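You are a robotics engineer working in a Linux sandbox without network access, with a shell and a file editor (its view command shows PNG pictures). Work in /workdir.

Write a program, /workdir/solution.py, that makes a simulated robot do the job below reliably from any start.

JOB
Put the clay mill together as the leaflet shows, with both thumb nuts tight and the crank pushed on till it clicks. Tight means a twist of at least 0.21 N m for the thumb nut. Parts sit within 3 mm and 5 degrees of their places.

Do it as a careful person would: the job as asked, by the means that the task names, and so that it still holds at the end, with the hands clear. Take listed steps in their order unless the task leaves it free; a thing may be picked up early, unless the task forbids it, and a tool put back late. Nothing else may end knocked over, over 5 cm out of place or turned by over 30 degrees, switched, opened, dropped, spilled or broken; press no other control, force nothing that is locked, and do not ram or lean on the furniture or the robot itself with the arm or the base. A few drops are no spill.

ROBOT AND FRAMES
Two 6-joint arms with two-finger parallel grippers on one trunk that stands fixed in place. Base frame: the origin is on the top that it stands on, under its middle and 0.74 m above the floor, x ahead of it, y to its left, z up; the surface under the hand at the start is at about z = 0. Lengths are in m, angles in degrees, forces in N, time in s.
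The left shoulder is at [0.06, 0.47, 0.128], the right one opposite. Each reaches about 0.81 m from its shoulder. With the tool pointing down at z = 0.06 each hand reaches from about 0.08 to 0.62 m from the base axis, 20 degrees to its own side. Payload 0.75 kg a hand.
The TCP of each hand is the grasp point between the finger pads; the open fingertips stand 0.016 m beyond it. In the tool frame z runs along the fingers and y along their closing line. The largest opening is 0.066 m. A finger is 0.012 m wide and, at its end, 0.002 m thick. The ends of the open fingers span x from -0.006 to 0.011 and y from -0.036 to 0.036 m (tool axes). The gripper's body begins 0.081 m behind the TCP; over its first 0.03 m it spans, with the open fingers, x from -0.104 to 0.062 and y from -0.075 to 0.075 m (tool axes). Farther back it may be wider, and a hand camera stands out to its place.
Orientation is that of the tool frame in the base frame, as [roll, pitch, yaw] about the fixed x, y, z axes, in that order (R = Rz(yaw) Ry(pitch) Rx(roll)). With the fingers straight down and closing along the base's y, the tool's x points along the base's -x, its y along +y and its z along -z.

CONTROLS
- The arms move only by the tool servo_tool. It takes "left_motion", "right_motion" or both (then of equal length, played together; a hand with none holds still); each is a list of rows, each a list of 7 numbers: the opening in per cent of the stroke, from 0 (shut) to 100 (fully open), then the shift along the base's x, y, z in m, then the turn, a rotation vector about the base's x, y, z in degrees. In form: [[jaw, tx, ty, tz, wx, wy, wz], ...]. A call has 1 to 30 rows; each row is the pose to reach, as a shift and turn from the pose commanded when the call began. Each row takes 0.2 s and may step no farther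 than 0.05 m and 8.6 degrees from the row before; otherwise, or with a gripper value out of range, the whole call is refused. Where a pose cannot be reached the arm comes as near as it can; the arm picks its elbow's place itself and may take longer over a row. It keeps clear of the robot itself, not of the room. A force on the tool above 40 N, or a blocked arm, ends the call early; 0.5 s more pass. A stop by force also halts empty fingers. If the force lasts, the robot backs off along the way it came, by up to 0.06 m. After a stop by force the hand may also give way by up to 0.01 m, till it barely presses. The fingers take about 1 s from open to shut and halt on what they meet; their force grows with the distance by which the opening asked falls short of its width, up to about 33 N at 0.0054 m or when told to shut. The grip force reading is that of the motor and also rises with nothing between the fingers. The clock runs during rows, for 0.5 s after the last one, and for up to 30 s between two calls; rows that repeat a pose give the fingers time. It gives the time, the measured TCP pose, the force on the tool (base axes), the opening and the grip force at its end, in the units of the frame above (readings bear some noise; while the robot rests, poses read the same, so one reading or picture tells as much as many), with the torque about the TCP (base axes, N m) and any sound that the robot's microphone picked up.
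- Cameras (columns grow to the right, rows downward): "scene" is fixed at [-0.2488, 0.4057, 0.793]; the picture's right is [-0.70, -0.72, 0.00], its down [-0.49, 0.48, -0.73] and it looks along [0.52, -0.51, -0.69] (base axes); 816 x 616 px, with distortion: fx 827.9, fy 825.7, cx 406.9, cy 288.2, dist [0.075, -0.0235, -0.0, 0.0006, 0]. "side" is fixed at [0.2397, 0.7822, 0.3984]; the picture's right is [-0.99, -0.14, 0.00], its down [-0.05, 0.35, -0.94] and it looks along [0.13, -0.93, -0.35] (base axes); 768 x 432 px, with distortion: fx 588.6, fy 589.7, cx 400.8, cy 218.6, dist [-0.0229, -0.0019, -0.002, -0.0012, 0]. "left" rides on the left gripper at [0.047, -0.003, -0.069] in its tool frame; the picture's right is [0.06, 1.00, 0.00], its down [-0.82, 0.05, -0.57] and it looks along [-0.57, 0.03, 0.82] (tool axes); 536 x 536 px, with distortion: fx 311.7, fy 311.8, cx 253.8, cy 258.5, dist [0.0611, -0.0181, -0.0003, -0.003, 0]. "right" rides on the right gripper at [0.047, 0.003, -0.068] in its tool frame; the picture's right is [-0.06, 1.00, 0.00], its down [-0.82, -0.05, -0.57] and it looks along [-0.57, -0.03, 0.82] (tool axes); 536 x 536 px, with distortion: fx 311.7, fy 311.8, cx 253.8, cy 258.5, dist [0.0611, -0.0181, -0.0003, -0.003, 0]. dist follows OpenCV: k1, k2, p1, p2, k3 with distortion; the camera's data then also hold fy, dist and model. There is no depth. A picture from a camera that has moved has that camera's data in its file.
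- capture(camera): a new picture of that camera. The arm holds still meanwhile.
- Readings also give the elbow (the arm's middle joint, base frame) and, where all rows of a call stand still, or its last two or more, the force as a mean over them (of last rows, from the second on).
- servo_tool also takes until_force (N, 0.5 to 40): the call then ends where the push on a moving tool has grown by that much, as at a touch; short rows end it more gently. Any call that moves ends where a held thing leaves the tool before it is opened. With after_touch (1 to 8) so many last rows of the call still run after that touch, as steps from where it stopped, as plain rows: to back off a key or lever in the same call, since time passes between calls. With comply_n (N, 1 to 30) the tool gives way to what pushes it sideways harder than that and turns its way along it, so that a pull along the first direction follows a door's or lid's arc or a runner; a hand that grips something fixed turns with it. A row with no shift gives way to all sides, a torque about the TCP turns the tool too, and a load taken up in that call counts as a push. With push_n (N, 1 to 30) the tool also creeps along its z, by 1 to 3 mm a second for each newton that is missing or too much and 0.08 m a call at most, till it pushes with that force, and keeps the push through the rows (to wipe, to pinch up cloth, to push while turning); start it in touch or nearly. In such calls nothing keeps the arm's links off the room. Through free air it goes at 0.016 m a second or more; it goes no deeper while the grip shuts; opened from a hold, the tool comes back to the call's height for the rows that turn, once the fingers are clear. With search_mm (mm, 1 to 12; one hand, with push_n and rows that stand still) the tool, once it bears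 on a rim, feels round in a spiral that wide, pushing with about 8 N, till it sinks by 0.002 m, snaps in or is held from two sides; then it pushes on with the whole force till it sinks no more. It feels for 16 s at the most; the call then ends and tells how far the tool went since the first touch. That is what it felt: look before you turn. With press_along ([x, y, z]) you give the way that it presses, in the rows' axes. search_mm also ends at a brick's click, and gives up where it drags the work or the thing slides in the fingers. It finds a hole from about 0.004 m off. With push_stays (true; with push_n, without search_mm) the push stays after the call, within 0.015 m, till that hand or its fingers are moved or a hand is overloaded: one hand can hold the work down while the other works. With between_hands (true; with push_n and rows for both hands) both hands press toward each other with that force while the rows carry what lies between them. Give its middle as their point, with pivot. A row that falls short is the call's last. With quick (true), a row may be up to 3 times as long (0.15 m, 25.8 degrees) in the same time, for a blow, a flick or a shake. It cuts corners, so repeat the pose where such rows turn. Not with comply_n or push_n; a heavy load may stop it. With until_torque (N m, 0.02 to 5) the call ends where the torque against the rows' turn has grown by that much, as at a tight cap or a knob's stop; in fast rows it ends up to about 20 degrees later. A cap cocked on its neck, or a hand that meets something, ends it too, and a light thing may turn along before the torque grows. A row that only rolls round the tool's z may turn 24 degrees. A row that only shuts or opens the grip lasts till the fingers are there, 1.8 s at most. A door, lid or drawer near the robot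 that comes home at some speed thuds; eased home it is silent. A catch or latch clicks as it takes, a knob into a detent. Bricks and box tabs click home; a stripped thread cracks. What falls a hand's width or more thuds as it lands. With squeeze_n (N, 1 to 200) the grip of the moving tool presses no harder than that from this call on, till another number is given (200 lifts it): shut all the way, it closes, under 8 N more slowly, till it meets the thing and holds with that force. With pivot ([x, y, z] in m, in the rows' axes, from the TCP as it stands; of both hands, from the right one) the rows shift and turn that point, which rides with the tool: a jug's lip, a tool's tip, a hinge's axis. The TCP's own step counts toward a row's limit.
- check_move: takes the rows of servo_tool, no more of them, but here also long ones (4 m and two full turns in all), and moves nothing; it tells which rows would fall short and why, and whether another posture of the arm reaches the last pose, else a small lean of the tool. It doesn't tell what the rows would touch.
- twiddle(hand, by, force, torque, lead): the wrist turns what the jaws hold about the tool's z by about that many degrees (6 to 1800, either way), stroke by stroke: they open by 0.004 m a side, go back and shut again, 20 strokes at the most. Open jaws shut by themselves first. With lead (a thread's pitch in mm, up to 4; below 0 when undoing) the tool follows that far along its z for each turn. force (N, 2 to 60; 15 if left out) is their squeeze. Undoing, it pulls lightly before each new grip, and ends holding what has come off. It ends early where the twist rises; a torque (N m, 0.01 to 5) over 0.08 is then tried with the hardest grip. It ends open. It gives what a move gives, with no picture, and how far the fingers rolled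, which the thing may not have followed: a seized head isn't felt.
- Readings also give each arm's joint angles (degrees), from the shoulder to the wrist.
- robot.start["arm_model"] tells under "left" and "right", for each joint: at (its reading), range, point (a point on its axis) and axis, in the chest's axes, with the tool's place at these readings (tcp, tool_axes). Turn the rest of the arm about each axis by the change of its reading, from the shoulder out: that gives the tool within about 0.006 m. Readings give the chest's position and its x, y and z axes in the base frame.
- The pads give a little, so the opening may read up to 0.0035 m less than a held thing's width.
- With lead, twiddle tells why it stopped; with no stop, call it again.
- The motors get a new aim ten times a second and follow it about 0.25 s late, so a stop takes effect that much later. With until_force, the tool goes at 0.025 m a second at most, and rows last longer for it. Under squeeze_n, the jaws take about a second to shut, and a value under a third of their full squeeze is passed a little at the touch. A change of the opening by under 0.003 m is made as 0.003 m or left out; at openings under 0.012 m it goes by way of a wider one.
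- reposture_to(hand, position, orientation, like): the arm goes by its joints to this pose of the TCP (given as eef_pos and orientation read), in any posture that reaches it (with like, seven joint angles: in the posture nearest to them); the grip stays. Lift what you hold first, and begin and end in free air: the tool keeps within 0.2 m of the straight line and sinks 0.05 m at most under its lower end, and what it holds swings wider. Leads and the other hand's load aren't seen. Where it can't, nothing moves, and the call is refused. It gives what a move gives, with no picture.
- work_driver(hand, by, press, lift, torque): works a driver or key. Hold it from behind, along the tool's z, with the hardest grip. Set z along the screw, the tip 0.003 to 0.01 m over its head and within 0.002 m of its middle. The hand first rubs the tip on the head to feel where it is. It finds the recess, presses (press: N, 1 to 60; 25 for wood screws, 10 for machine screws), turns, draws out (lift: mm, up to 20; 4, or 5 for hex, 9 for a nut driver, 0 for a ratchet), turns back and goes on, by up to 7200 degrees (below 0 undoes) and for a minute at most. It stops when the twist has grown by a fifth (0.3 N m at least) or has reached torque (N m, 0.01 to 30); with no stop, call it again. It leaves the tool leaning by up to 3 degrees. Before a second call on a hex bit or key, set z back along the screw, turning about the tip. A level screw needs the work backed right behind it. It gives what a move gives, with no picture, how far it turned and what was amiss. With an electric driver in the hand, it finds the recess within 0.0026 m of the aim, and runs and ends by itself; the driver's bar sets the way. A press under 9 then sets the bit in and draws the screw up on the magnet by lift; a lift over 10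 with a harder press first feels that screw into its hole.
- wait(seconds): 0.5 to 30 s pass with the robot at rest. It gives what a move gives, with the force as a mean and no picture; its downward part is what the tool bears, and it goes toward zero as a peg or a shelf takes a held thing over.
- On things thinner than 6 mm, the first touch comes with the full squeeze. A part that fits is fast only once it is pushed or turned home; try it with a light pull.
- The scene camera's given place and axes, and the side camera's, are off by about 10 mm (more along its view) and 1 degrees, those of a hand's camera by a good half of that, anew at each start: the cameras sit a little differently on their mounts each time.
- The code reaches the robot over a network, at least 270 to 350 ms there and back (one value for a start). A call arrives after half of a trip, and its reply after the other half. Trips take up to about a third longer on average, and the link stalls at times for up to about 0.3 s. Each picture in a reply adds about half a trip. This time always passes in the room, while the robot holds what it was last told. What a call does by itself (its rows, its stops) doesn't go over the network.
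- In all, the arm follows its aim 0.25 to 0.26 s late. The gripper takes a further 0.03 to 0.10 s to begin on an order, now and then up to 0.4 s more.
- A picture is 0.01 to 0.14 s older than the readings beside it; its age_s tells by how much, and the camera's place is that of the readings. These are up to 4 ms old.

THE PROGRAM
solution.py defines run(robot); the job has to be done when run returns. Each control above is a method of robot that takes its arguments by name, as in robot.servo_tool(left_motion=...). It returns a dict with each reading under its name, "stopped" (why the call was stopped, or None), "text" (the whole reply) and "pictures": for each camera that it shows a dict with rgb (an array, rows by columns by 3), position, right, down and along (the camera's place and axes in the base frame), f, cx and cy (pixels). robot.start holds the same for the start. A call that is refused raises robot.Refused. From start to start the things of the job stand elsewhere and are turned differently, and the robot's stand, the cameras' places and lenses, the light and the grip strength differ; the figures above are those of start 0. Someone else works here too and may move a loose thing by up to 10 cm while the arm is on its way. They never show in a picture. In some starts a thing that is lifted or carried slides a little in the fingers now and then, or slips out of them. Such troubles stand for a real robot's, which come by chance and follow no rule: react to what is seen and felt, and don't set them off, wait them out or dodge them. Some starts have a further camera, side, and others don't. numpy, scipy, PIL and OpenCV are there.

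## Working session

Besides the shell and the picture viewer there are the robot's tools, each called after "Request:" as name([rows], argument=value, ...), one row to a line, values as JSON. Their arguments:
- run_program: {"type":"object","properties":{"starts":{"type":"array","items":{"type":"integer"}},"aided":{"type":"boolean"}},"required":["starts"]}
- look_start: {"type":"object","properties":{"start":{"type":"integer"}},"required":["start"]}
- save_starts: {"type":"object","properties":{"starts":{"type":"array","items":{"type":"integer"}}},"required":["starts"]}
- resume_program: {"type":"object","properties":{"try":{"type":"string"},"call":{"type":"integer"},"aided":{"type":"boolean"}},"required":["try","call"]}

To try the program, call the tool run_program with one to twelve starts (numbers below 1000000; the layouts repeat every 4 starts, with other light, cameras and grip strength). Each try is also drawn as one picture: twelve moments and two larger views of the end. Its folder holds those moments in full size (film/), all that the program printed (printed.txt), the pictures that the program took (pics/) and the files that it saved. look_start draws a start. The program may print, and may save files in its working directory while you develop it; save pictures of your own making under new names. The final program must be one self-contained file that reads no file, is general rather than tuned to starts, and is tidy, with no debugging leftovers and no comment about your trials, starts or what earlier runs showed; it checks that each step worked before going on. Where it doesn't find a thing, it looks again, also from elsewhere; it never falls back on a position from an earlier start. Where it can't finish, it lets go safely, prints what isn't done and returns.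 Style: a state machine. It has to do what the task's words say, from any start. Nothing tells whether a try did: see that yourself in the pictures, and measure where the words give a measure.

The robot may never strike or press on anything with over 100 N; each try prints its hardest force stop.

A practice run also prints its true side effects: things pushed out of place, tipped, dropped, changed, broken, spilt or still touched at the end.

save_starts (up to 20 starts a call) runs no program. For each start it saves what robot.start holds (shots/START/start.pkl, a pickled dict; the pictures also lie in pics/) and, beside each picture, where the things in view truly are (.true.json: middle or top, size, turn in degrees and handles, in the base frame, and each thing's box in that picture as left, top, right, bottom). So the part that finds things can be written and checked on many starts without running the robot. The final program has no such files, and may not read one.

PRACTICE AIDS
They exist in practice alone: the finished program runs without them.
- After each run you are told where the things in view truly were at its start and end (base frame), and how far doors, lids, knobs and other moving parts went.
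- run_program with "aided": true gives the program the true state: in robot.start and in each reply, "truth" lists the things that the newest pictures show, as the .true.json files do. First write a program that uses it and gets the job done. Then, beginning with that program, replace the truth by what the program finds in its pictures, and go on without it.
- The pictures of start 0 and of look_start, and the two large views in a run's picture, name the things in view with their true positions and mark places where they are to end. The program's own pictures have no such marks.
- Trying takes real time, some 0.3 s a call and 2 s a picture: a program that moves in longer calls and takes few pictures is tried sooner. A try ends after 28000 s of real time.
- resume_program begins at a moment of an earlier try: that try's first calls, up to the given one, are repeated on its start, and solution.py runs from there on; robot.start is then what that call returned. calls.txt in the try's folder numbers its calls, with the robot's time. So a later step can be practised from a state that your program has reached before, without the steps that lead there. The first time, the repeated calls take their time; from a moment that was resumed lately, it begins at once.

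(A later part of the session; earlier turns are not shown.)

```bash
cd /workdir; cat src/c_vision.py
```

```text
# ---------------------------------------------------------------------------
# Pictures, and fitting a shape's pose to what they show
# ---------------------------------------------------------------------------

def ramp(values, zero, one):
    return np.clip((values - zero) / (one - zero), 0, 1)


def camera_of(shot):
    axes = Rotation.from_matrix(np.array([shot["right"], shot["down"], shot["along"]], float).T)
    return pose(np.array(shot["position"]) * 1000, axes.as_matrix())


def colour_logs(rgb):
    """Redness, blueness and lightness of each pixel, as logarithms."""
    logs = np.log(cv2.GaussianBlur(rgb.astype(np.float32), (0, 0), 0.9) + 8)
    return np.dstack([logs[..., 0] - logs[..., 1], logs[..., 2] - logs[..., 1], logs[..., 1]])


def table_colour(shots):
    """The commonest warm colour in the pictures' near halves: it sets the white balance."""
    logs = np.vstack([colour_logs(shot["rgb"])[:int(shot["cy"]) - 40:3, ::3].reshape(-1, 3) for shot in shots])
    logs = logs[(logs[:, 2] > 4.1) & (logs[:, 0] - logs[:, 1] > 0.2)]
    colour = np.median(logs, 0)
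    for _ in range(3):
        colour = np.median(logs[np.linalg.norm(logs[:, :2] - colour[:2], axis=1) < 0.12], 0)
    return colour.astype(np.float32)


def table_tones(logs):
    """The table's own colour all over a picture, as sun, lamps and shade tint it."""
    small = cv2.resize(logs, None, fx=0.25, fy=0.25, interpolation=cv2.INTER_AREA)
    red, blue, light = cv2.split(small)
    weight = wooden = (ramp(np.abs(blue - red - 0.2 * light), 0.16, 0.1) * ramp(np.abs(red + blue), 0.25, 0.15)
                       * ramp(light, -1.0, -0.7))
    for _ in range(4):
        tones = cv2.GaussianBlur(small * weight[..., None], (0, 0), 7) / (cv2.GaussianBlur(weight, (0, 0), 7)[..., None] + 0.01)
        red, blue, light = cv2.split(small - tones)
        weight = wooden * np.exp(-((blue - red) / 0.09) ** 2 - ((blue + red) / 0.12) ** 2 - (light / 0.35) ** 2)
    return cv2.resize(tones, logs.shape[1::-1])


class Picture:
    """A hand camera's picture, with the camera's pose and what stands in front of it."""

    def __init__(self, shot, wood, camera, fingers):
        self.rgb = cv2.GaussianBlur(shot["rgb"].astype(np.float32), (0, 0), 0.6)
        self.logs = colour_logs(shot["rgb"]) - wood
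        self.contrasts = self.logs - table_tones(self.logs)
        self.size = np.array(self.rgb.shape[1::-1])
        self.focal = np.array([shot["f"], shot.get("fy", shot["f"])])
        self.centre = np.array([shot["cx"], shot["cy"]])
        self.bend = np.array(shot.get("dist", np.zeros(5)), float)
        self.camera, self.fingers = camera, fingers
        self.maps = {}

    def in_axes(self, frame):
        """The same picture, with all poses told in this frame's axes."""
        moved, back = copy.copy(self), inverse(frame)
        moved.camera, moved.fingers = back @ self.camera, [(shape, back @ place) for shape, place in self.fingers]
        return moved

    def project(self, points):
        seen = apply(inverse(self.camera), points)
        flat = seen[:, :2] / np.maximum(seen[:, 2:], 1)
        square = np.minimum(np.sum(flat * flat, 1, keepdims=True), 2.0)
        k1, k2, p1, p2, _ = self.bend
        u, v = np.clip(flat[:, :1], -1.5, 1.5), np.clip(flat[:, 1:], -1.5, 1.5)
        skew = np.c_[2 * p1 * u * v + p2 * (square + 2 * u * u), p1 * (square + 2 * v * v) + 2 * p2 * u * v]
        return (flat * (1 + k1 * square + k2 * square ** 2) + skew) * self.focal + self.centre

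    def rays(self, pixels):
        flat = (np.reshape(pixels, (-1, 1, 2)) - self.centre) / self.focal
        flat = cv2.undistortPoints(flat, np.eye(3), self.bend).reshape(-1, 2)
        return unit(np.c_[flat, np.ones(len(flat))] @ self.camera[:3, :3].T)

    def at_height(self, pixels, height):
        """Where the pixels' rays meet a level plane."""
        rays, eye = self.rays(pixels), self.camera[:3, 3]
        return eye + rays * ((height - eye[2]) / np.minimum(rays[:, 2:], -0.02))

    def inside(self, points, border=5):
        pixels = self.project(points)
        ahead = apply(inverse(self.camera), points)[:, 2] > 15
        return ahead & (pixels > border).all(1) & (pixels < self.size - 1 - border).all(1)

    def hidden(self, points, blockers):
        """Which points lie behind the fingers or the other shapes."""
        hidden = np.zeros(len(points), bool)
        for things, grown in ((self.fingers, 1.0), (blockers, 0.5)):
            for shape, place in things:
                back = inverse(place)
                hidden |= shape.hides(apply(back, self.camera[:3, 3]), apply(back, points), grown)
        return hidden

    def finger_mask(self):
        if "mask" not in self.maps:
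            grid = np.stack(np.meshgrid(*[np.arange(3.5, side + 4, 8) for side in self.size]), -1)
            far = self.camera[:3, 3] + 400 * self.rays(grid)
            coarse = self.hidden(far, ()).reshape(grid.shape[:2]).astype(np.float32)
            self.maps["mask"] = cv2.resize(coarse, None, fx=8, fy=8)[:self.size[1], :self.size[0]] > 0.3
        return self.maps["mask"]

    def paint(self, name):
        """How much each pixel looks like this paint, from 0 to 1."""
        if name not in self.maps:
            self.maps[name] = paint_map(name, self.logs, self.contrasts).astype(np.float32)
        return self.maps[name]


def paint_map(name, logs, contrasts):
    """Colours are told relative to the table's, so the light and the camera's cast drop out."""
    red, blue, light = cv2.split(logs)
    if name == "teal":
        return ramp(red, -0.27, -0.42)
    if name == "red":
        return ramp(red, 0.15, 0.4) * ramp(red + 1.5 * blue, 0.15, 0.35)
    if name == "wood":
        return ramp(np.hypot(red, blue), 0.16, 0.1) * ramp(light, -1.1, -0.9)
    if name == "finger":
        return ramp(light, -0.4, -0.8)
    cool = blue - red - 0.15 * np.maximum(light, -0.4) - 0.3 * np.maximum(light - 0.15, 0)
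    if name in ("orange", "brass"):
        hue = ramp(red + 0.3 * blue + 0.6 * np.maximum(light - 0.1, 0), -0.02, 0.06)
        if name == "orange":
            return ramp(cool, -0.07, -0.17) * hue * ramp(red + 1.5 * blue, 0.3, 0.1)
        return ramp(blue, -0.08, -0.22) * (1 - hue * ramp(red + 0.1 * blue, -0.12, -0.04))
    grey = ramp(cool, 0.05, 0.14) * ramp(red, -0.4, -0.29)
    if name == "black":
        return np.maximum(grey * ramp(light, 0.05, -0.2), ramp(light, -0.8, -1.1) * ramp(np.hypot(red, blue), 0.4, 0.25))
    paler = contrasts[..., 1] - contrasts[..., 0] + 0.5 * np.maximum(contrasts[..., 2] - 0.1, 0)
    pale = np.maximum(ramp(cool, 0.1, 0.18), ramp(paler, 0.05, 0.13))
    return pale * ramp(red + 0.3 * np.maximum(light, 0), -0.4, -0.29) * ramp(light, -0.8, -0.5)


def silhouette(picture, shape, place, paints, corner, size):
    """A mask of the shape's bodies of these paints, in a window of the picture."""
    mask = np.zeros((size[1], size[0]), np.uint8)
    hulls = [hull for hull in shape.hulls if hull.paint in paints]
    pixels = picture.project(apply(place, np.vstack([hull.corners for hull in hulls]))) - corner
    pixels = np.round(np.clip(pixels, -2000, 2000) * 8).astype(np.int32)
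    for part in np.split(pixels, np.cumsum([len(hull.corners) for hull in hulls])[:-1]):
        cv2.fillConvexPoly(mask, cv2.convexHull(part), 1, shift=3)
    return mask


def sample(image, pixels):
    return cv2.remap(image, pixels.astype(np.float32), None, cv2.INTER_LINEAR, borderMode=cv2.BORDER_REPLICATE)


class Edges:
    """The pieces of a shape's edges that a picture ought to show."""

    def __init__(self, picture, shape, place, blockers, spacing=3.0):
        eye = apply(inverse(place), picture.camera[:3, 3])
        index, points, across, contour = shape.outline(eye)
        world = apply(place, points)
        pixels = picture.project(world)
        along = (picture.project(world + 0.2 * shape.along[index] @ place[:3, :3].T) - pixels) * 5
        keep = np.flatnonzero(shape.rank[index] * spacing < np.linalg.norm(along, axis=1) * shape.span[index])
        keep = keep[~shape.hides(eye, points[keep])]
        self.possible = max(1, len(keep))
        keep = keep[picture.inside(world[keep])]
        keep = keep[~picture.hidden(world[keep], blockers)]
        self.points, self.pixels, self.paint = points[keep], pixels[keep], shape.paint[index[keep]]
        self.along = unit(along[keep])
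        self.normal = np.c_[-self.along[:, 1], self.along[:, 0]]
        outward = picture.project(world[keep] + 0.2 * across[keep] @ place[:3, :3].T) - self.pixels
        self.normal[np.sum(outward * self.normal, 1) < 0] *= -1
        beside = self.points + across[keep] * np.linalg.norm(self.points - eye, axis=1, keepdims=True) / 130
        self.outer = contour[keep] & ~shape.hides(eye, eye + 6 * (beside - eye))

    def match(self, picture, reach):
        """For each piece: how far along its normal the likeliest edge lies, and how much it counts."""
        steps = np.arange(-reach - 3, reach + 3.01, 0.5)
        line = self.pixels[:, None] + steps[None, :, None] * self.normal[:, None]
        profile = sum(sample(picture.rgb, line + k * self.along[:, None]) for k in (-1.3, 0, 1.3)) / 3
        tint = np.zeros(line.shape[:2], np.float32)
        for paint in np.unique(self.paint):
            tint[self.paint == paint] = sample(picture.paint(PAINTS[paint]), line[self.paint == paint])
        slope = profile[:, 7:-5] - profile[:, 5:-7]
        mean = slope.mean(2, keepdims=True)
        strength = np.sqrt(mean[..., 0] ** 2 + 6 * np.mean((slope - mean) ** 2, 2))
        contrast = strength / np.sqrt(profile[:, 6:-6].mean(2) + 20)
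        within, beyond = np.maximum(tint[:, 1:-11], tint[:, 3:-9]), tint[:, 11:-1]
        fitting = np.where(self.outer[:, None], 0.1 + 0.25 * within + 0.65 * np.clip(within - beyond, 0, 1),
                           0.15 + 0.45 * np.maximum(within, beyond))
        worth = ramp(contrast, 0.12, 0.6) * fitting
        steps = steps[6:-6]
        peak = np.zeros(strength.shape, bool)
        peak[:, 1:-1] = (strength[:, 1:-1] >= strength[:, 2:]) & (strength[:, 1:-1] > strength[:, :-2])
        score = peak * worth * (1 + 0.15 * np.minimum(contrast, 3)) * np.exp(-0.5 * (steps / (0.6 * reach)) ** 2)
        rows, best = np.arange(len(score)), np.clip(score.argmax(1), 1, len(steps) - 2)
        before, top, after = (strength[rows, best + k] for k in (-1, 0, 1))
        offset = steps[best] + np.clip(0.25 * (before - after) / np.minimum(before - 2 * top + after, -1e-6), -0.5, 0.5)
        return offset, worth[rows, best] * peak[rows, best]


class Fit:
    """A fitted pose, how surely the picture fixes it, and how much of the outline was found."""

    def __init__(self, place, information=np.zeros((6, 6)), support=0.0, shown=0.0):
        self.place, self.information, self.support, self.shown = place, information, support, shown


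def refine(picture, shape, start, spread, blockers=(), reaches=(8, 5, 3, 3), expected=None):
    """Draws the pose onto the picture's edges; it is expected within the spread (6 numbers)."""
    place, expected = start, start if expected is None else expected
    prior = np.diag(1 / np.array(spread, float) ** 2)
    for reach in reaches:
        edges = Edges(picture, shape, place, blockers)
        if len(edges.points) < 8:
            return Fit(start)
        offset, worth = edges.match(picture, reach)
        world = apply(place, edges.points)
        pull = np.stack([np.sum((picture.project(world + 0.01 * axis) - edges.pixels) * edges.normal, 1)
                         for axis in np.eye(3)], 1) * 100
        jacobian = np.c_[pull, np.radians(np.cross(world - place[:3, 3], pull))]
        step, drift = np.zeros(6), difference(expected, place)
        for tolerance in (0.5 * reach, 0.3 * reach, 0.2 * reach):
            weight = worth / (1 + ((offset - jacobian @ step) / tolerance) ** 2) ** 2
            information = jacobian.T @ (jacobian * weight[:, None])
            step = np.linalg.solve(information + prior, jacobian.T @ (weight * offset) + prior @ drift)
        place = nudged(place, step)
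    found = np.minimum(worth / 0.6, 1) * ramp(np.abs(offset - jacobian @ step), 1.6, 0.7)
    share = np.where(edges.outer, 1.0, 0.3)
    return Fit(place, information, float(found @ share / share.sum()), len(edges.points) / edges.possible)


def seek(picture, shape, start, spread, blockers=(), reaches=(8, 5, 3, 3), good=0.8):
    """Like refine, but where the outline fits badly it starts anew from poses round about, as long as that helps."""
    best = refine(picture, shape, start, spread, blockers, reaches)
    steps = [size * spread[k] * np.eye(6)[k] for k in range(6) if spread[k] >= 1.5 for size in (-2.4, -1.2, 1.2, 2.4)]
    while best.support < good:
        other = max((refine(picture, shape, nudged(best.place, step), spread, blockers, reaches, start) for step in steps),
                    key=lambda fit: fit.support * min(1, fit.shown / max(best.shown, 0.01)), default=best)
        if other.support * min(1, other.shown / max(best.shown, 0.01)) < best.support + 0.04:
            break
        best = other
    return best


def best_shift(picture, shape, place, paints, tint, reach):
    """Slides the silhouette over a paint map: how well it covers the paint at best, and the pose there."""
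    pixels = picture.project(apply(place, shape.corners))
    low, high = np.floor(pixels.min(0)).astype(int) - 8, np.ceil(pixels.max(0)).astype(int) + 8
    low, high = np.maximum(low, -60), np.minimum(high, picture.size + 60)
    if (high - low < 20).any():
        return -1.0, place
    mask = silhouette(picture, shape, place, paints, low, high - low)
    if mask.sum() < 20:
        return -1.0, place
    ring = cv2.dilate(mask, np.ones((13, 13), np.uint8)) - cv2.dilate(mask, np.ones((3, 3), np.uint8))
    kernel = (mask / mask.sum() - 0.8 * ring / max(1, ring.sum())).astype(np.float32)
    window = cv2.warpAffine(tint, np.c_[np.eye(2), reach - low], tuple(int(n) for n in high - low + 2 * reach),
                            flags=cv2.INTER_NEAREST, borderValue=0.3)
    _, score, _, spot = cv2.minMaxLoc(cv2.matchTemplate(window, kernel, cv2.TM_CCORR))
    middle = apply(place, [shape.middle])
    moved = picture.at_height(picture.project(middle) + spot - reach, middle[0, 2]) - middle
    return score, shift(*moved[0]) @ place


def stands_free(picture, shape, place):
    """How much of what shows round a shape is table or frame, as it is round a part but not round a picture or a toy."""
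    mask = silhouette(picture, shape, place, PAINTS, np.zeros(2), picture.size)
    ring = cv2.dilate(mask, np.ones((21, 21), np.uint8)) > cv2.dilate(mask, np.ones((7, 7), np.uint8))
    ring &= ~picture.finger_mask()
    return float(np.maximum(picture.paint("wood"), picture.paint("teal"))[ring].mean()) if ring.any() else 0.0


def paint_cover(picture, paints):
    """The paints' map, undecided where the fingers cover the view."""
    tint = np.max([picture.paint(paint) for paint in paints], 0)
    return np.where(picture.finger_mask(), np.float32(0.3), tint)


def seeds_of(picture, tint, height, least, stride):
    """Places on a level plane where patches of paint of at least this area (mm2) show."""
    solid = cv2.morphologyEx((tint > 0.5).astype(np.uint8), cv2.MORPH_OPEN, np.ones((3, 3), np.uint8))
    count, labels = cv2.connectedComponents(solid)
    rows, columns = (2 * axis for axis in np.nonzero(solid[::2, ::2]))
    if not len(rows):
        return []
    points = picture.at_height(np.c_[columns, rows].astype(float), height)
    areas = (2 * np.linalg.norm(points - picture.camera[:3, 3], axis=1) / picture.focal[0]) ** 2
    cells = np.c_[labels[rows, columns], np.zeros((len(rows), 2))]
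    for label in range(1, count):
        mine = cells[:, 0] == label
        if mine.any():
            low, extent = points[mine, :2].min(0), np.ptp(points[mine, :2], axis=0) + 1e-6
            cells[mine, 1:] = np.floor((points[mine, :2] - low) / extent * np.ceil(extent / stride))
    _, groups = np.unique(cells, axis=0, return_inverse=True)
    groups = groups.ravel()
    return [points[groups == k].mean(0) for k in np.flatnonzero(np.bincount(groups, areas) > least)]


def match_lying(picture, shape, lying, paints, tint, seed, period, reach):
    """The best few poses of a shape that lies like this near the seed, turned any way about the vertical."""
    middle = apply(lying, shape.middle)
    found = []
    for yaw in np.arange(0, period, 15.0):
        place = shift(seed[0], seed[1]) @ spin(z=yaw) @ shift(-middle[0], -middle[1]) @ lying
        found.append(best_shift(picture, shape, place, paints, tint, reach))
    found.sort(key=lambda match: -match[0])
    return [best_shift(picture, shape, place, paints, tint, 8) for _, place in found[:3]]
```

```bash
cd /workdir; cat src/d_arm.py src/e_hand.py
```

```text
# ---------------------------------------------------------------------------
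# The arms: kinematics, and what their readings and cameras are off by
# ---------------------------------------------------------------------------

UPPER_ARM, FOREARM, WRIST = np.array([59.4, 0.0, 300.0]), 300.0, 199.7
JOINT_LOW, JOINT_HIGH = np.array([-170, -100, 20, -170, 10, -171]), np.array([170, 68, 170, 170, 123, 171])


def forward(shoulder, joints):
    return (shift(*shoulder) @ spin(z=joints[0]) @ spin(y=joints[1]) @ shift(*UPPER_ARM) @ spin(y=joints[2])
            @ shift(z=FOREARM) @ spin(z=joints[3]) @ spin(y=joints[4]) @ spin(z=joints[5]) @ shift(z=WRIST))


def joints_for(shoulder, tool):
    """Elbow up; beyond its reach the arm comes out straight, which the joint limits rule out."""
    wrist = tool[:3, 3] - WRIST * tool[:3, 2] - shoulder
    upper, span = length(UPPER_ARM), length(wrist)
    lean = np.degrees(np.arctan2(length(wrist[:2]), wrist[2]))
    at_shoulder, at_wrist = (np.degrees(np.arccos(np.clip((a * a + span * span - b * b) / (2 * a * span), -1, 1)))
                             for a, b in ((upper, FOREARM), (FOREARM, upper)))
    waist = np.degrees(np.arctan2(wrist[1], wrist[0]))
    lift = lean - at_shoulder - np.degrees(np.arctan2(UPPER_ARM[0], UPPER_ARM[2]))
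    rest = inverse(spin(z=waist) @ spin(y=lean + at_wrist)) @ tool
    roll, pitch = np.degrees(np.arctan2(rest[1, 2], rest[0, 2])), np.degrees(np.arccos(np.clip(rest[2, 2], -1, 1)))
    twist = yaw_of(inverse(spin(z=roll) @ spin(y=pitch)) @ rest)
    return np.array([waist, lift, lean + at_wrist - lift, roll, pitch, twist])


def reading_of(reply, side):
    angles = Rotation.from_euler("xyz", reply[side + "_orientation"], degrees=True)
    return pose(np.array(reply[side + "_eef_pos"]) * 1000, angles.as_matrix())


class Kinematics:
    """Turns an arm's readings into true poses and back."""

    ERROR_SPREAD = np.array([2.5] * 6 + [3.0, 3.0, 1.5])

    def __init__(self, start, side):
        chest = pose(np.array(start["chest position"]) * 1000, np.array(start["chest axes"]).T)
        self.shoulder = apply(chest, np.array(start["arm_model"][side]["point"][1]) * 1000)
        self.mount = inverse(reading_of(start, side)) @ camera_of(start["pictures"][side])
        self.errors = np.zeros(9)

    def true(self, reading, errors=None):
        errors = self.errors if errors is None else errors
        return forward(self.shoulder + errors[6:], joints_for(self.shoulder, reading) + errors[:6])

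    def joints(self, tool):
        return joints_for(self.shoulder + self.errors[6:], tool) - self.errors[:6]

    def reading(self, tool):
        return forward(self.shoulder, self.joints(tool))

    def reaches(self, tool, spare=0.0):
        joints = self.joints(tool)
        return bool(np.all(joints > JOINT_LOW + (0, 0, 10 + spare, 0, 0, 0)) and np.all(joints < JOINT_HIGH))


def fit_mount(kinematics, wood, shots):
    """Finds the camera's true place on the hand from how it sees the two fingers; shots are (picture, opening)."""
    told, mount = kinematics.mount, kinematics.mount
    prior = np.diag(1 / np.array([5, 5, 5, 0.4, 0.4, 0.4]) ** 2)
    pictures = [Picture(shot, wood, mount, ()) for shot, _ in shots]
    for reach in (40, 30, 20, 12, 6, 3, 3):
        rows, offsets, weights = [], [], []
        for picture, (_, opening) in zip(pictures, shots):
            picture.camera = mount
            for shape, place in fingers_at(HERE, opening):
                edges = Edges(picture, shape, place, ())
                edges.outer[:] = True
                offset, worth = edges.match(picture, reach)
                world = apply(place, edges.points)
                pull = np.stack([np.sum((picture.project(world - 0.01 * axis) - edges.pixels) * edges.normal, 1)
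                                 for axis in np.eye(3)], 1) * 100
                rows.append(np.c_[pull, np.radians(np.cross(world - mount[:3, 3], pull))])
                offsets.append(offset)
                weights.append(worth * (worth > 0.4))
        jacobian, offset, worth = np.vstack(rows), np.concatenate(offsets), np.concatenate(weights)
        step = np.zeros(6)
        for tolerance in (reach, 0.4 * reach, 0.2 * reach):
            weight = 0.3 * worth / (1 + ((offset - jacobian @ step) / tolerance) ** 2) ** 2
            step = np.linalg.solve(jacobian.T @ (jacobian * weight[:, None]) + prior,
                                   jacobian.T @ (weight * offset) + prior @ difference(told, mount))
        mount = nudged(mount, step)
    return mount, float(np.mean((worth > 0) & (np.abs(offset) < 1.0)))


def calibrate(arms, sightings, frame):
    """Fits both arms' errors and the frame's place to sightings: (side, reading, frame as the camera saw it)."""
    sides = list(arms)
    middle = shift(z=70)
    mounts = [arms[side].mount for side in sides]

    def unpack(values):
        return (values[:18].reshape(2, 9), [nudged(mount, step) for mount, step in zip(mounts, values[18:30].reshape(2, 6))],
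                nudged(frame, np.r_[values[30:32], 0, 0, 0, values[32]]))

    def misses(values):
        errors, moved, place = unpack(values)
        return np.array([difference(arms[side].true(reading, errors[sides.index(side)]) @ moved[sides.index(side)]
                                    @ seen @ middle, place @ middle) for side, reading, seen in sightings])

    def residuals(values):
        spread = np.r_[Kinematics.ERROR_SPREAD, Kinematics.ERROR_SPREAD, ([0.5] * 3 + [0.25] * 3) * 2, 99, 99, 99]
        scaled = misses(values) / [0.7, 0.7, 0.7, 0.2, 0.2, 0.2]
        return np.r_[(scaled / (1 + (scaled / 3) ** 2) ** 0.25).ravel(), values / spread]

    values = least_squares(residuals, np.r_[arms[sides[0]].errors, arms[sides[1]].errors, np.zeros(15)], max_nfev=12).x
    return (*unpack(values), misses(values))


class Setback(Exception):
    """A step didn't work out; the job goes on from a safe state."""


class Hand(Kinematics):
    """One arm with its gripper and camera. All poses going in and out are true poses."""

    def __init__(self, robot, side):
        super().__init__(robot.start, side)
        self.robot, self.side, self.told = robot, side, self.mount
        self.wood = table_colour([robot.start["pictures"][side]])
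        self.sign = 1 if side == "left" else -1
        self.jaw = 100.0
        self.note(robot.start)

    def note(self, reply):
        self.reply = reply
        self.read = reading_of(reply, self.side)
        self.opening = reply[self.side + "_gripper_width"] * 1000
        self.force = np.array(reply[self.side + "_contact_force"], float)
        return reply

    @property
    def tool(self):
        return self.true(self.read)

    def call(self, control, **arguments):
        try:
            return self.note(getattr(self.robot, control)(**arguments))
        except self.robot.Refused as refusal:
            raise Setback(f"{control} was refused: {refusal}")

    def rest(self, seconds=0.5):
        return self.call("wait", seconds=seconds)

    def rows(self, readings, base):
        steps = [difference(reading, base) for reading in readings]
        return {self.side + "_motion": [[self.jaw, *map(float, step[:3] / 1000), *map(float, step[3:])] for step in steps]}

    def play(self, tools, **options):
        """Runs through the poses, one a row, as steps from where the hand stands. False if it was cut short."""
        base, readings = self.read, [self.reading(tool) for tool in tools]
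        while readings:
            count = next((k for k, reading in enumerate(readings[:30]) if length(difference(reading, base)[3:]) > 150), 30)
            batch, readings = readings[:count], readings[count:]
            reply = self.call("servo_tool", **self.rows(batch, base), **options)
            if reply["stopped"] or "out of reach" in reply["text"]:
                return False
            base = batch[-1]
        return True

    def can_follow(self, waypoints):
        """Asks the robot whether it can go through these poses."""
        tools = [tool for a, b in zip([self.tool] + waypoints, waypoints) for tool in between(a, b, 150, 45)]
        try:
            reply = self.robot.check_move(**self.rows([self.reading(tool) for tool in tools], self.read))
        except self.robot.Refused:
            return False
        return self.side + " hand would fall short" not in reply

    def glide(self, waypoints, stride=22.0, swing=6.0, **options):
        """Straight legs through the waypoints, easing off at each."""
        tools = []
        for start, end in zip([self.tool] + waypoints, waypoints):
            leg = between(start, end, stride, swing)
            slow_start = between(start, leg[0], stride / 2, swing / 2)
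            slow_end = between(leg[-2], end, stride / 2, swing / 2) if len(leg) > 1 else []
            tools += slow_start + leg[1:-1] + slow_end + [end]
        return self.play(tools + [tools[-1]], **options)

    def move(self, goal, stride=22.0, tolerance=4.0):
        """Goes straight to the goal, and once more if the soft joints left the hand well off it."""
        for _ in range(2):
            if not self.glide([goal], stride):
                raise Setback(f"the {self.side} arm stopped on its way: {self.reply['stopped'] or 'out of reach'}")
            if length(difference(goal, self.tool)[:3]) < tolerance:
                return

    def settle(self, goal, tolerance=0.4, slack=2.5, up=(0, 0, 1), tries=4):
        """Brings the hand onto the goal: within the tolerance across the way up, within the slack along it.

        Small, dying circles keep the joints' friction from holding it short."""
        for attempt in range(tries + 1):
            miss = difference(goal, self.tool)
            along = miss[:3] @ up
            across = length(miss[:3] - along * np.array(up))
            if across < tolerance and abs(along) < slack and length(miss[3:]) < 0.2 + tolerance:
                return True
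            if attempt == tries:
                return False
            lead = between(self.tool, goal, 6, 3)[:-1]
            if not self.play(lead + wobble(goal, np.linspace(3.5, 0.3, 14), up) + [goal] * 2):
                return False

    def grip(self, opening, **options):
        """Opens or shuts the fingers to this width without moving the arm."""
        self.jaw = float(np.clip(100 * opening / WIDEST, 0, 100))
        return self.play([self.tool] * 3, **options)

    def shot(self):
        shot = self.robot.capture(camera=self.side)["pictures"][self.side]
        self.read = camera_of(shot) @ inverse(self.told)
        return shot

    def picture(self, shot, reading, opening):
        tool = self.true(reading)
        return Picture(shot, self.wood, tool @ self.mount, fingers_at(tool, opening))

    def look(self):
        return self.picture(self.shot(), self.read, self.opening)


def wobble(centre, radii, up=(0, 0, 1)):
    """Poses that circle the centre at right angles to the way up, a quarter turn a row."""
    first = unit(np.cross(up, (0.3, 0.9, 0.1) if abs(up[1]) < 0.7 else (0, 0, 1)))
    ways = (first, np.cross(up, first), -first, -np.cross(up, first))
    return [shift(*(radius * ways[k % 4])) @ centre for k, radius in enumerate(radii)]


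def clearance(points, obstacles, limit):
    """How near the points come to the table or to any of the (shape, pose) obstacles, up to the limit."""
    middle = points.mean(0)
    reach = np.linalg.norm(points - middle, axis=1).max()
    for shape, place in obstacles:
        if length(apply(place, shape.middle) - middle) < reach + shape.reach + limit:
            limit = shape.gap(apply(inverse(place), points), limit)
    return limit


def at_height(hand, tool, height):
    """Waypoints that take the tool up to the height, drawn toward the shoulder where it is out of reach."""
    ways, inward = [], unit((hand.shoulder - tool[:3, 3]) * (1, 1, 0))
    while tool[2, 3] < height - 0.5:
        higher = shift(z=min(10, height - tool[2, 3])) @ tool
        if not hand.reaches(higher, 2):
            ways.append(tool)
            higher = next((shift(*(k * inward)) @ higher for k in range(4, 60, 4)
                           if hand.reaches(shift(*(k * inward)) @ higher, 2)), None)
            if higher is None:
                return None
        tool = higher
    return ways[:1] + [tool]


def route(hand, goal, points, obstacles, margin=14.0):
    """Waypoints up, across and down to the goal that keep the hand's points clear; None if there are none."""
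    start = hand.tool
    ends = min(clearance(apply(tool, points), obstacles, margin) for tool in (start, goal))
    for height in np.arange(min(start[2, 3], goal[2, 3]), 330, 20):
        rise, fall = at_height(hand, start, height), at_height(hand, goal, height)
        if rise is None or fall is None:
            return None
        for ways in crossings(hand, rise[-1], fall[-1]):
            waypoints = [start] + rise + ways + fall[::-1] + [goal]
            across = range(len(rise), len(rise) + len(ways) + 1)
            if all(leg_is_clear(hand, a, b, points, obstacles, margin if k in across else min(ends, 5) - 1.5, k < len(rise))
                   for k, (a, b) in enumerate(zip(waypoints, waypoints[1:]))):
                return [b for a, b in zip(waypoints, waypoints[1:]) if length(difference(b, a)) > 0.5] or [goal]
    return None


def crossings(hand, start, end):
    """Ways from start to end: straight, as the joints turn (the wrist's range may ask for it), or bowed away from the trunk."""
    first, last = hand.joints(start), hand.joints(end)
    yield []
    for bow in (0, 60, 120):
        yield [shift(x=bow) @ forward(hand.shoulder + hand.errors[6:], hand.errors[:6] + first + share * (last - first))
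               for share in (1 / 3, 2 / 3)]


def leg_is_clear(hand, start, end, points, obstacles, margin, leaving):
    twist = hand.joints(start)[5]
    for tool in between(start, end, 12, 8):
        last, twist = twist, hand.joints(tool)[5]
        placed = apply(tool, points)
        if (abs(twist - last) > 60 or not (leaving or hand.reaches(tool, -6))
                or min(placed[:, 2].min() + 2, clearance(placed, obstacles, margin + 1)) < margin):
            return False
    return True
```

```bash
cd /workdir; cat src/f_parts.py src/g_plan.py
```

```text
# ---------------------------------------------------------------------------
# The parts: how they lie, how they are held, where they belong, how they are found
# ---------------------------------------------------------------------------

class Hold:
    """A way to grip a part: the tool's pose in the part's axes, and the width between the fingers."""

    def __init__(self, point, width, axes=HERE, lean=0.0, depth=0.0):
        self.tool = shift(*point) @ axes @ spin(y=lean) @ DOWN @ shift(*((0, 0, depth) - FINGERTIP))
        self.width = width


def holds_round(point, width, yaws, depth):
    """Holds from all sides of a level closing line through the point."""
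    return [Hold(point, width, spin(z=yaw + flip), lean, depth)
            for yaw in yaws for flip in (0, 180) for lean in np.arange(0, 360, 15)]


class Kind:
    """A sort of part. It is fitted with one of its holds; the spare ones only move it about the table."""

    def __init__(self, name, shape, paints, period, holds, spare=(), tipped=(), raised=None):
        self.name, self.shape, self.paints, self.period = name, shape, paints, period
        self.holds, self.spare = holds, list(spare)
        self.upright, *self.tipped = [shift(z=-apply(way, shape.corners)[:, 2].min()) @ way for way in (HERE, *tipped)]
        self.lyings = ([shift(z=raised)] if raised else []) + [self.upright] + self.tipped
        self.symmetries = [spin(z=yaw) for yaw in np.arange(0, 360, period)]
        self.rolls = holds is ROLLER_HOLDS
        self.skin = np.vstack([shape.corners, shape.core[::5]])


def bearing_kind(name, paint, height, groove_below, groove_above, depth):
    spare = holds_round((0, 0, height / 2), 27, [0], 3)
    spare += holds_round((0, 11, height / 2), 35.8, [90], 3) + holds_round((0, -11, height / 2), 35.8, [90], 3)
    return Kind(name, bearing_shape(paint, height, groove_below, groove_above), [paint], 180,
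                [Hold((0, 0, height - depth), 27)], spare, tipped=[spin(x=90), spin(y=90), spin(y=180)])


ROLLER_HOLDS = [Hold((0, 0, 0), 36, spin(z=yaw), depth=9) for yaw in (90, -90)]
BRASS_BEARING = bearing_kind("brass bearing", "brass", 22, False, True, 10)
MIDDLE_BEARING = bearing_kind("middle bearing", "white", 38, True, True, 11)
TOP_BEARING = bearing_kind("top bearing", "orange", 32, True, False, 9.5)
DRIVE_ROLLER = Kind("drive roller", roller_shape("steel", True), ["steel"], 360, ROLLER_HOLDS, raised=26)
TOP_ROLLER = Kind("top roller", roller_shape("white", False), ["white", "steel"], 180, ROLLER_HOLDS, raised=26)
BAR = Kind("bridge bar", bar_shape(), ["steel"], 180, [Hold((0, 0, 3), 22)], holds_round((0, 0, 6), 22, [0], 3), tipped=[spin(x=90)])
NUT = Kind("thumb nut", nut_shape(), ["black"], 15, [Hold((-1.5, 0, 3), 28)], holds_round((0, 0, 7), 28, [0], 4), tipped=[spin(y=90)])
GUIDE = Kind("feed guide", guide_shape(), ["steel"], 180, [Hold((-5, side * 61.5, 6.5), 3, lean=-20) for side in (1, -1)])
CRANK = Kind("crank", crank_shape(), ["red", "black"], 360, [Hold((46, -42, 0), 19.4, spin(z=90), depth=6)])
LARGE = [DRIVE_ROLLER, TOP_ROLLER, GUIDE, CRANK]


class Seat:
    """A part's place in the frame. Coming from its gate, against the way out, it meets its guides at the entry."""

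    def __init__(self, kind, place, entry, gate, out=(0, 0, 1)):
        self.kind, self.place, self.entry = kind, place, entry
        self.gate, self.out = np.array(gate, float), np.array(out, float)
        self.name = kind.name + {TOWER_Y: " (left)", -TOWER_Y: " (right)"}.get(place[1, 3], "")

    def at(self, distance):
        return shift(*(distance * self.out)) @ self.place


def both_towers(kind, x, z, top):
    return [Seat(kind, shift(x, side * TOWER_Y, z), top - z, (0, 0, STUD_TOP + 18 - z)) for side in (-1, 1)]


BAR_TOP = POST_TOP + 12
LEAFLET = [
    *both_towers(BRASS_BEARING, 0, SILL, POST_TOP),
    Seat(DRIVE_ROLLER, shift(z=DRIVE_Z), 18, (0, 0, STUD_TOP + 18 - DRIVE_Z)),
    *both_towers(MIDDLE_BEARING, 0, DRIVE_Z, POST_TOP),
    Seat(TOP_ROLLER, shift(z=TOP_Z), 18, (0, 0, STUD_TOP + 18 - TOP_Z)),
    *both_towers(TOP_BEARING, 0, TOP_Z, POST_TOP),
    *both_towers(BAR, 0, POST_TOP, STUD_TOP),
    *both_towers(NUT, -POST_X, BAR_TOP, STUD_TOP),
    Seat(GUIDE, shift(PEG_X, 0, PEG_TOP), PEG_PIN_TOP - PEG_TOP, (-22, 0, 32)),
    Seat(CRANK, shift(0, SHAFT_END + 15, DRIVE_Z), 15, (0, -40, 0), out=(0, -1, 0)),
]


class Part:
    """A loose part as a picture showed it."""

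    def __init__(self, kind, place, lying, score, eye):
        self.kind, self.place, self.lying, self.score, self.eye = kind, place, lying, score, eye

    @property
    def middle(self):
        return apply(self.place, self.kind.shape.middle)


def in_work_area(point):
    return 30 < point[0] < 580 and abs(point[1]) < 580


def shown_at(picture, image, points, blockers):
    """The map's values at those of the points that the picture shows."""
    points = points[picture.inside(points)]
    points = points[~picture.hidden(points, blockers)]
    return sample(image, picture.project(points)[None])[0] if len(points) else np.zeros(0)


def long_end(picture, place, side, blockers):
    """Whether a roller's shaft runs on at this side: from -1 (bare table) to 1; 0 where it can't be seen."""
    strips = [shown_at(picture, picture.paint("steel"), apply(place, [(x, side * y, 0) for y in range(105, 117)]), blockers)
              for x in (-13, -2.5, 0, 2.5, 13)]
    if min(map(len, strips)) < 8:
        return 0.0
    steel = [strip.mean() for strip in strips]
    return float((2 * ramp(max(steel[1:4]), 0.15, 0.6) - 1) * ramp(max(steel[0], steel[4]), 0.6, 0.3))


def told_apart(picture, part, blockers):
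    """The steel roller shines in bands, and has a long end: weighs a roller's score and turns it the right way."""
    body = apply(part.place, [(x, y, 0) for x in range(-13, 14, 2) for y in range(-50, 51, 10)])
    light = shown_at(picture, picture.logs[..., 2].copy(), body, blockers)
    sheen = ramp(np.ptp(np.percentile(light, [10, 90])), 0.16, 0.28) if len(light) > 40 else 0.5
    if part.kind is TOP_ROLLER:
        part.score *= 1 - 0.8 * sheen
        return part
    evidence = long_end(picture, part.place, -1, blockers) - long_end(picture, part.place, 1, blockers)
    part.score *= (0.2 + 0.8 * sheen) * (0.8 + 0.35 * abs(evidence))
    if evidence < 0:
        part.place = part.place @ spin(z=180)
    return part


def match_part(picture, kind, lying, seed, blockers, reach, last=None):
    """The part of this kind that shows best within some pixels of the seed (or of where it last was), or None."""
    tint = paint_cover(picture, kind.paints)
    period = kind.period if lying[2, 2] > 0.9 else 360
    matches = match_lying(picture, kind.shape, lying, kind.paints, tint, seed, period, reach)
    if last is not None:
        matches.append(best_shift(picture, kind.shape, last, kind.paints, tint, 10))
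    best = None
    for cover, place in matches:
        if cover > 0.25:
            far = length(place[:3, 3] - picture.camera[:3, 3]) > 220
            fit = refine(picture, kind.shape, place, [6, 6, 0.3 if kind.rolls else 0.7, 0.4, 0.4, 10], blockers, (6, 4, 3, 3) if far else (10, 6, 4, 3))
            score = fit.support * np.sqrt(cover) * ramp(fit.shown, 0.1, 0.7 if last is None else 0.4)
            if best is None or score > best.score:
                level = shift(*fit.place[:3, 3]) @ spin(z=yaw_of(fit.place @ inverse(lying))) @ pose(rotation=lying[:3, :3])
                best = Part(kind, level, lying, score, picture.camera[:3, 3])
    return best


def spot_parts(picture, kind, lying, blockers):
    """All that looks like a part of this kind, lying this way."""
    reach = kind.shape.reach
    height = apply(lying, kind.shape.middle)[2]
    for seed in seeds_of(picture, paint_cover(picture, kind.paints[:1]), height, 0.25 * reach ** 2, max(45, 2 * reach)):
        if in_work_area(seed):
            pixels = int(8 + 0.6 * reach * picture.focal[0] / length(seed - picture.camera[:3, 3]))
            part = match_part(picture, kind, lying, seed, blockers, pixels)
            if part and part.score > 0.25 and in_work_area(part.middle):
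                yield told_apart(picture, part, blockers) if kind.rolls else part


def pick_out(sightings, known, missing):
    """The likeliest of the sightings, as many of each kind as are missing, none hidden by or inside another thing."""
    def weight(part):
        agreeing = [other.score for other in sightings if other.kind is part.kind and length(other.eye - part.eye) > 20
                    and length(other.middle - part.middle) < 8]
        return part.score + 0.5 * max(agreeing, default=0) + (part.kind in LARGE) * (part.score > 0.35)

    chosen, things = [], list(known)
    for part in sorted(sightings, key=weight, reverse=True):
        if part.score > 0.3 and sum(other.kind is part.kind for other in chosen) < missing[part.kind]:
            if not any(shape.hides(apply(inverse(place), part.eye), apply(inverse(place), [part.middle]), 4.0)[0]
                       for shape, place in things):
                chosen.append(part)
                things.append((part.kind.shape, part.place))
    return chosen


# ---------------------------------------------------------------------------
# The bench: what stands where, and which hand takes which part how
# ---------------------------------------------------------------------------

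HOVER, FINGER_GAP = 55.0, 8.0
TABLE_GRID = np.array([(x, y, 0) for x in range(60, 570, 10) for y in range(-560, 570, 10)], float)
ROBOT_FEET = [(block_shape((-70, -70, 0), (70, 70, 60)), shift(60, y)) for y in (-470, 470)]
ROBOT_FEET += [(block_shape((-55, -55, 0), (55, 55, 60)), HERE), (block_shape((-35, -35, 0), (35, 35, 700)), HERE)]


class Move:
    """One part taken by one hand, for a seat or for another place on the table."""

    def __init__(self, hand, part, symmetry, hold, ease):
        self.hand, self.part, self.symmetry, self.hold, self.ease = hand, part, symmetry, hold, ease
        self.seat, self.spots, self.lying = None, [], part.kind.upright

    @property
    def tool(self):
        return self.part.place @ self.symmetry @ self.hold.tool


class Bench:
    """What is known of the table and the things on it."""

    def __init__(self, hands, frame):
        self.hands, self.frame = hands, frame
        self.loose, self.fitted = [], []
        self.bare = np.zeros(len(TABLE_GRID), bool)
        self.failures = Counter()

    def assembly(self, frame=None):
        frame = self.frame if frame is None else frame
        return [(FRAME, frame)] + [(seat.kind.shape, frame @ seat.place) for seat in self.fitted]

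    def things(self, without=None):
        return self.assembly() + [(part.kind.shape, part.place) for part in self.loose if part is not without]

    def obstacles(self, without=None):
        return self.things(without) + ROBOT_FEET

    def missing(self):
        """How many parts of each kind are neither fitted nor known to lie somewhere."""
        return Counter(seat.kind for seat in LEAFLET) - Counter(thing.kind for thing in self.loose + self.fitted)

    def note_bare(self, picture):
        near = np.flatnonzero(picture.inside(TABLE_GRID) & (np.linalg.norm(TABLE_GRID - picture.camera[:3, 3], axis=1) < 550))
        if len(near):
            wood = np.where(picture.finger_mask(), np.float32(0), picture.paint("wood"))
            self.bare[near] |= sample(wood, picture.project(TABLE_GRID[near])[None])[0] > 0.5

    def take_up(self, part):
        self.loose.remove(part)
        if not part.kind.rolls:
            self.bare |= np.linalg.norm(TABLE_GRID[:, :2] - part.middle[:2], axis=1) < part.kind.shape.reach + 10

    def ease(self, hand, tool, width, obstacles):
        """How well the hand can come down to this pose on the table: the higher the better, None if it can't."""
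        way = [tool @ shift(z=-back) for back in (0, 20, HOVER)]
        if tool[2, 2] > -0.62 or not all(hand.reaches(step, 3) for step in way + [shift(z=HOVER) @ tool]):
            return None
        points, palm = hand_points(width + 2 * FINGER_GAP), apply(tool, PALM_SKIN)
        if apply(tool, points)[:, 2].min() < 0.5 or palm[:, 2].min() < 8:
            return None
        room = min(clearance(apply(step, points), obstacles, 16) for step in way)
        if room < 4:
            return None
        joints = hand.joints(tool)
        return (room - 25 * (1 + tool[2, 2]) - 0.03 * abs(joints[5]) - 0.15 * max(0, 65 - joints[2])
                - 0.3 * max(0, palm[:, 0].max() - 540))

    def fetches(self, hand, parts, holds):
        """All ways for the hand to take one of the parts, the easiest first."""
        moves = []
        for part in parts:
            others = self.obstacles(part)
            for hold in holds:
                for symmetry in part.kind.symmetries:
                    ease = self.ease(hand, part.place @ symmetry @ hold.tool, hold.width, others)
                    if ease is not None:
                        ease -= 6 * self.failures[hand, hold, id(symmetry)]
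                        moves.append(Move(hand, part, symmetry, hold, ease))
        return sorted(moves, key=lambda move: -move.ease)

    def fitters(self, seat):
        """The hands and holds that reach the seat, with how much the elbow has to spare."""
        found = []
        for hand in self.hands:
            for hold in seat.kind.holds:
                tools = [self.frame @ place @ hold.tool for place in (seat.place, shift(*seat.gate) @ seat.place)]
                if all(hand.reaches(tool, 4) for tool in tools + [shift(z=12) @ tools[1]]):
                    joints = hand.joints(tools[1])
                    found.append((hand, hold, 0.3 * min(joints[2], 80) - 0.03 * abs(joints[5])))
        return found

    def direct_moves(self, seat, parts):
        moves = []
        for hand, hold, spare in self.fitters(seat):
            for move in self.fetches(hand, [part for part in parts if part.place[2, 2] > 0.9], [hold]):
                move.seat, move.ease = seat, move.ease + spare
                moves.append(move)
        return sorted(moves, key=lambda move: -move.ease)

    def free_spots(self, hands, part):
        """Bare places on the table that all these hands reach, the roomiest and handiest first."""
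        kind, obstacles, spots = part.kind, self.obstacles(part), []
        for x, y, _ in TABLE_GRID[(TABLE_GRID[:, :2] % 20 == 0).all(1) & (TABLE_GRID[:, 0] < 470)]:
            above = shift(x, y, 90) @ DOWN
            elbows = [hand.joints(above)[2] for hand in hands]
            under = np.hypot(TABLE_GRID[:, 0] - x, TABLE_GRID[:, 1] - y) < kind.shape.reach + 12
            if min(elbows) > 34 and max(elbows) < 125 and self.bare[under].mean() > 0.95:
                room = clearance(np.array([(x, y, 6.0)]), obstacles, kind.shape.reach + 60) - kind.shape.reach
                if room > 12:
                    detour = length(part.middle[:2] - (x, y)) + length(self.frame[:2, 3] - (x, y))
                    spots.append((0.3 * room + 0.5 * min(*elbows, 70) - 0.02 * detour, x, y))
        return [shift(x, y) for _, x, y in sorted(spots, reverse=True)[:40]]

    def set_downs(self, move, lying, fitters):
        """Places where the hand can put a part so held, and from where one of the fitters can take it."""
        hand, hold, kind = move.hand, move.hold, move.part.kind
        obstacles, found = self.obstacles(move.part), []
        for fitter, fitting, _ in sorted(fitters, key=lambda entry: -entry[2])[:1]:
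            for spot in self.free_spots({hand, fitter}, move.part):
                for yaw in range(0, 360, 30):
                    place = spot @ spin(z=yaw) @ lying
                    putting = self.ease(hand, place @ hold.tool, hold.width, obstacles)
                    if putting is not None:
                        takings = [self.ease(fitter, place @ symmetry @ fitting.tool, fitting.width, obstacles)
                                   for symmetry in kind.symmetries[::len(kind.symmetries) // 4 or 1]]
                        takings = [ease for ease in takings if ease is not None] if lying is kind.upright else [0]
                        if takings:
                            turning = abs(hand.joints(place @ hold.tool)[5] - hand.joints(move.tool)[5])
                            found.append((min(putting, max(takings)) + 0.2 * (putting + max(takings)) - 0.01 * turning, place))
                if len(found) > 40:
                    break
        return [place for _, place in sorted(found, key=lambda entry: -entry[0])]

    def table_moves(self, seat, parts):
        """Moves that bring a part to where, and how, a hand can take it for its seat."""
        kind, fitters = seat.kind, self.fitters(seat)
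        for lying in [kind.upright] + kind.tipped[:2]:
            holds = [hold for hold in kind.holds + kind.spare if (lying @ hold.tool)[2, 2] < -0.62]
            wrong = [part for part in parts if lying is kind.upright or part.place[2, 2] < -0.5]
            moves = [move for hand in self.hands for move in self.fetches(hand, wrong, holds)]
            for move in sorted(moves, key=lambda move: -move.ease - 4 * (move.hold in kind.holds))[:6]:
                move.spots, move.lying = self.set_downs(move, lying, fitters), lying
                if move.spots:
                    yield move

    def moves(self, seat):
        """The moves that serve the seat, the best first."""
        parts = [part for part in self.loose if part.kind is seat.kind]
        yield from self.direct_moves(seat, parts)[:6]
        yield from self.table_moves(seat, parts)
```

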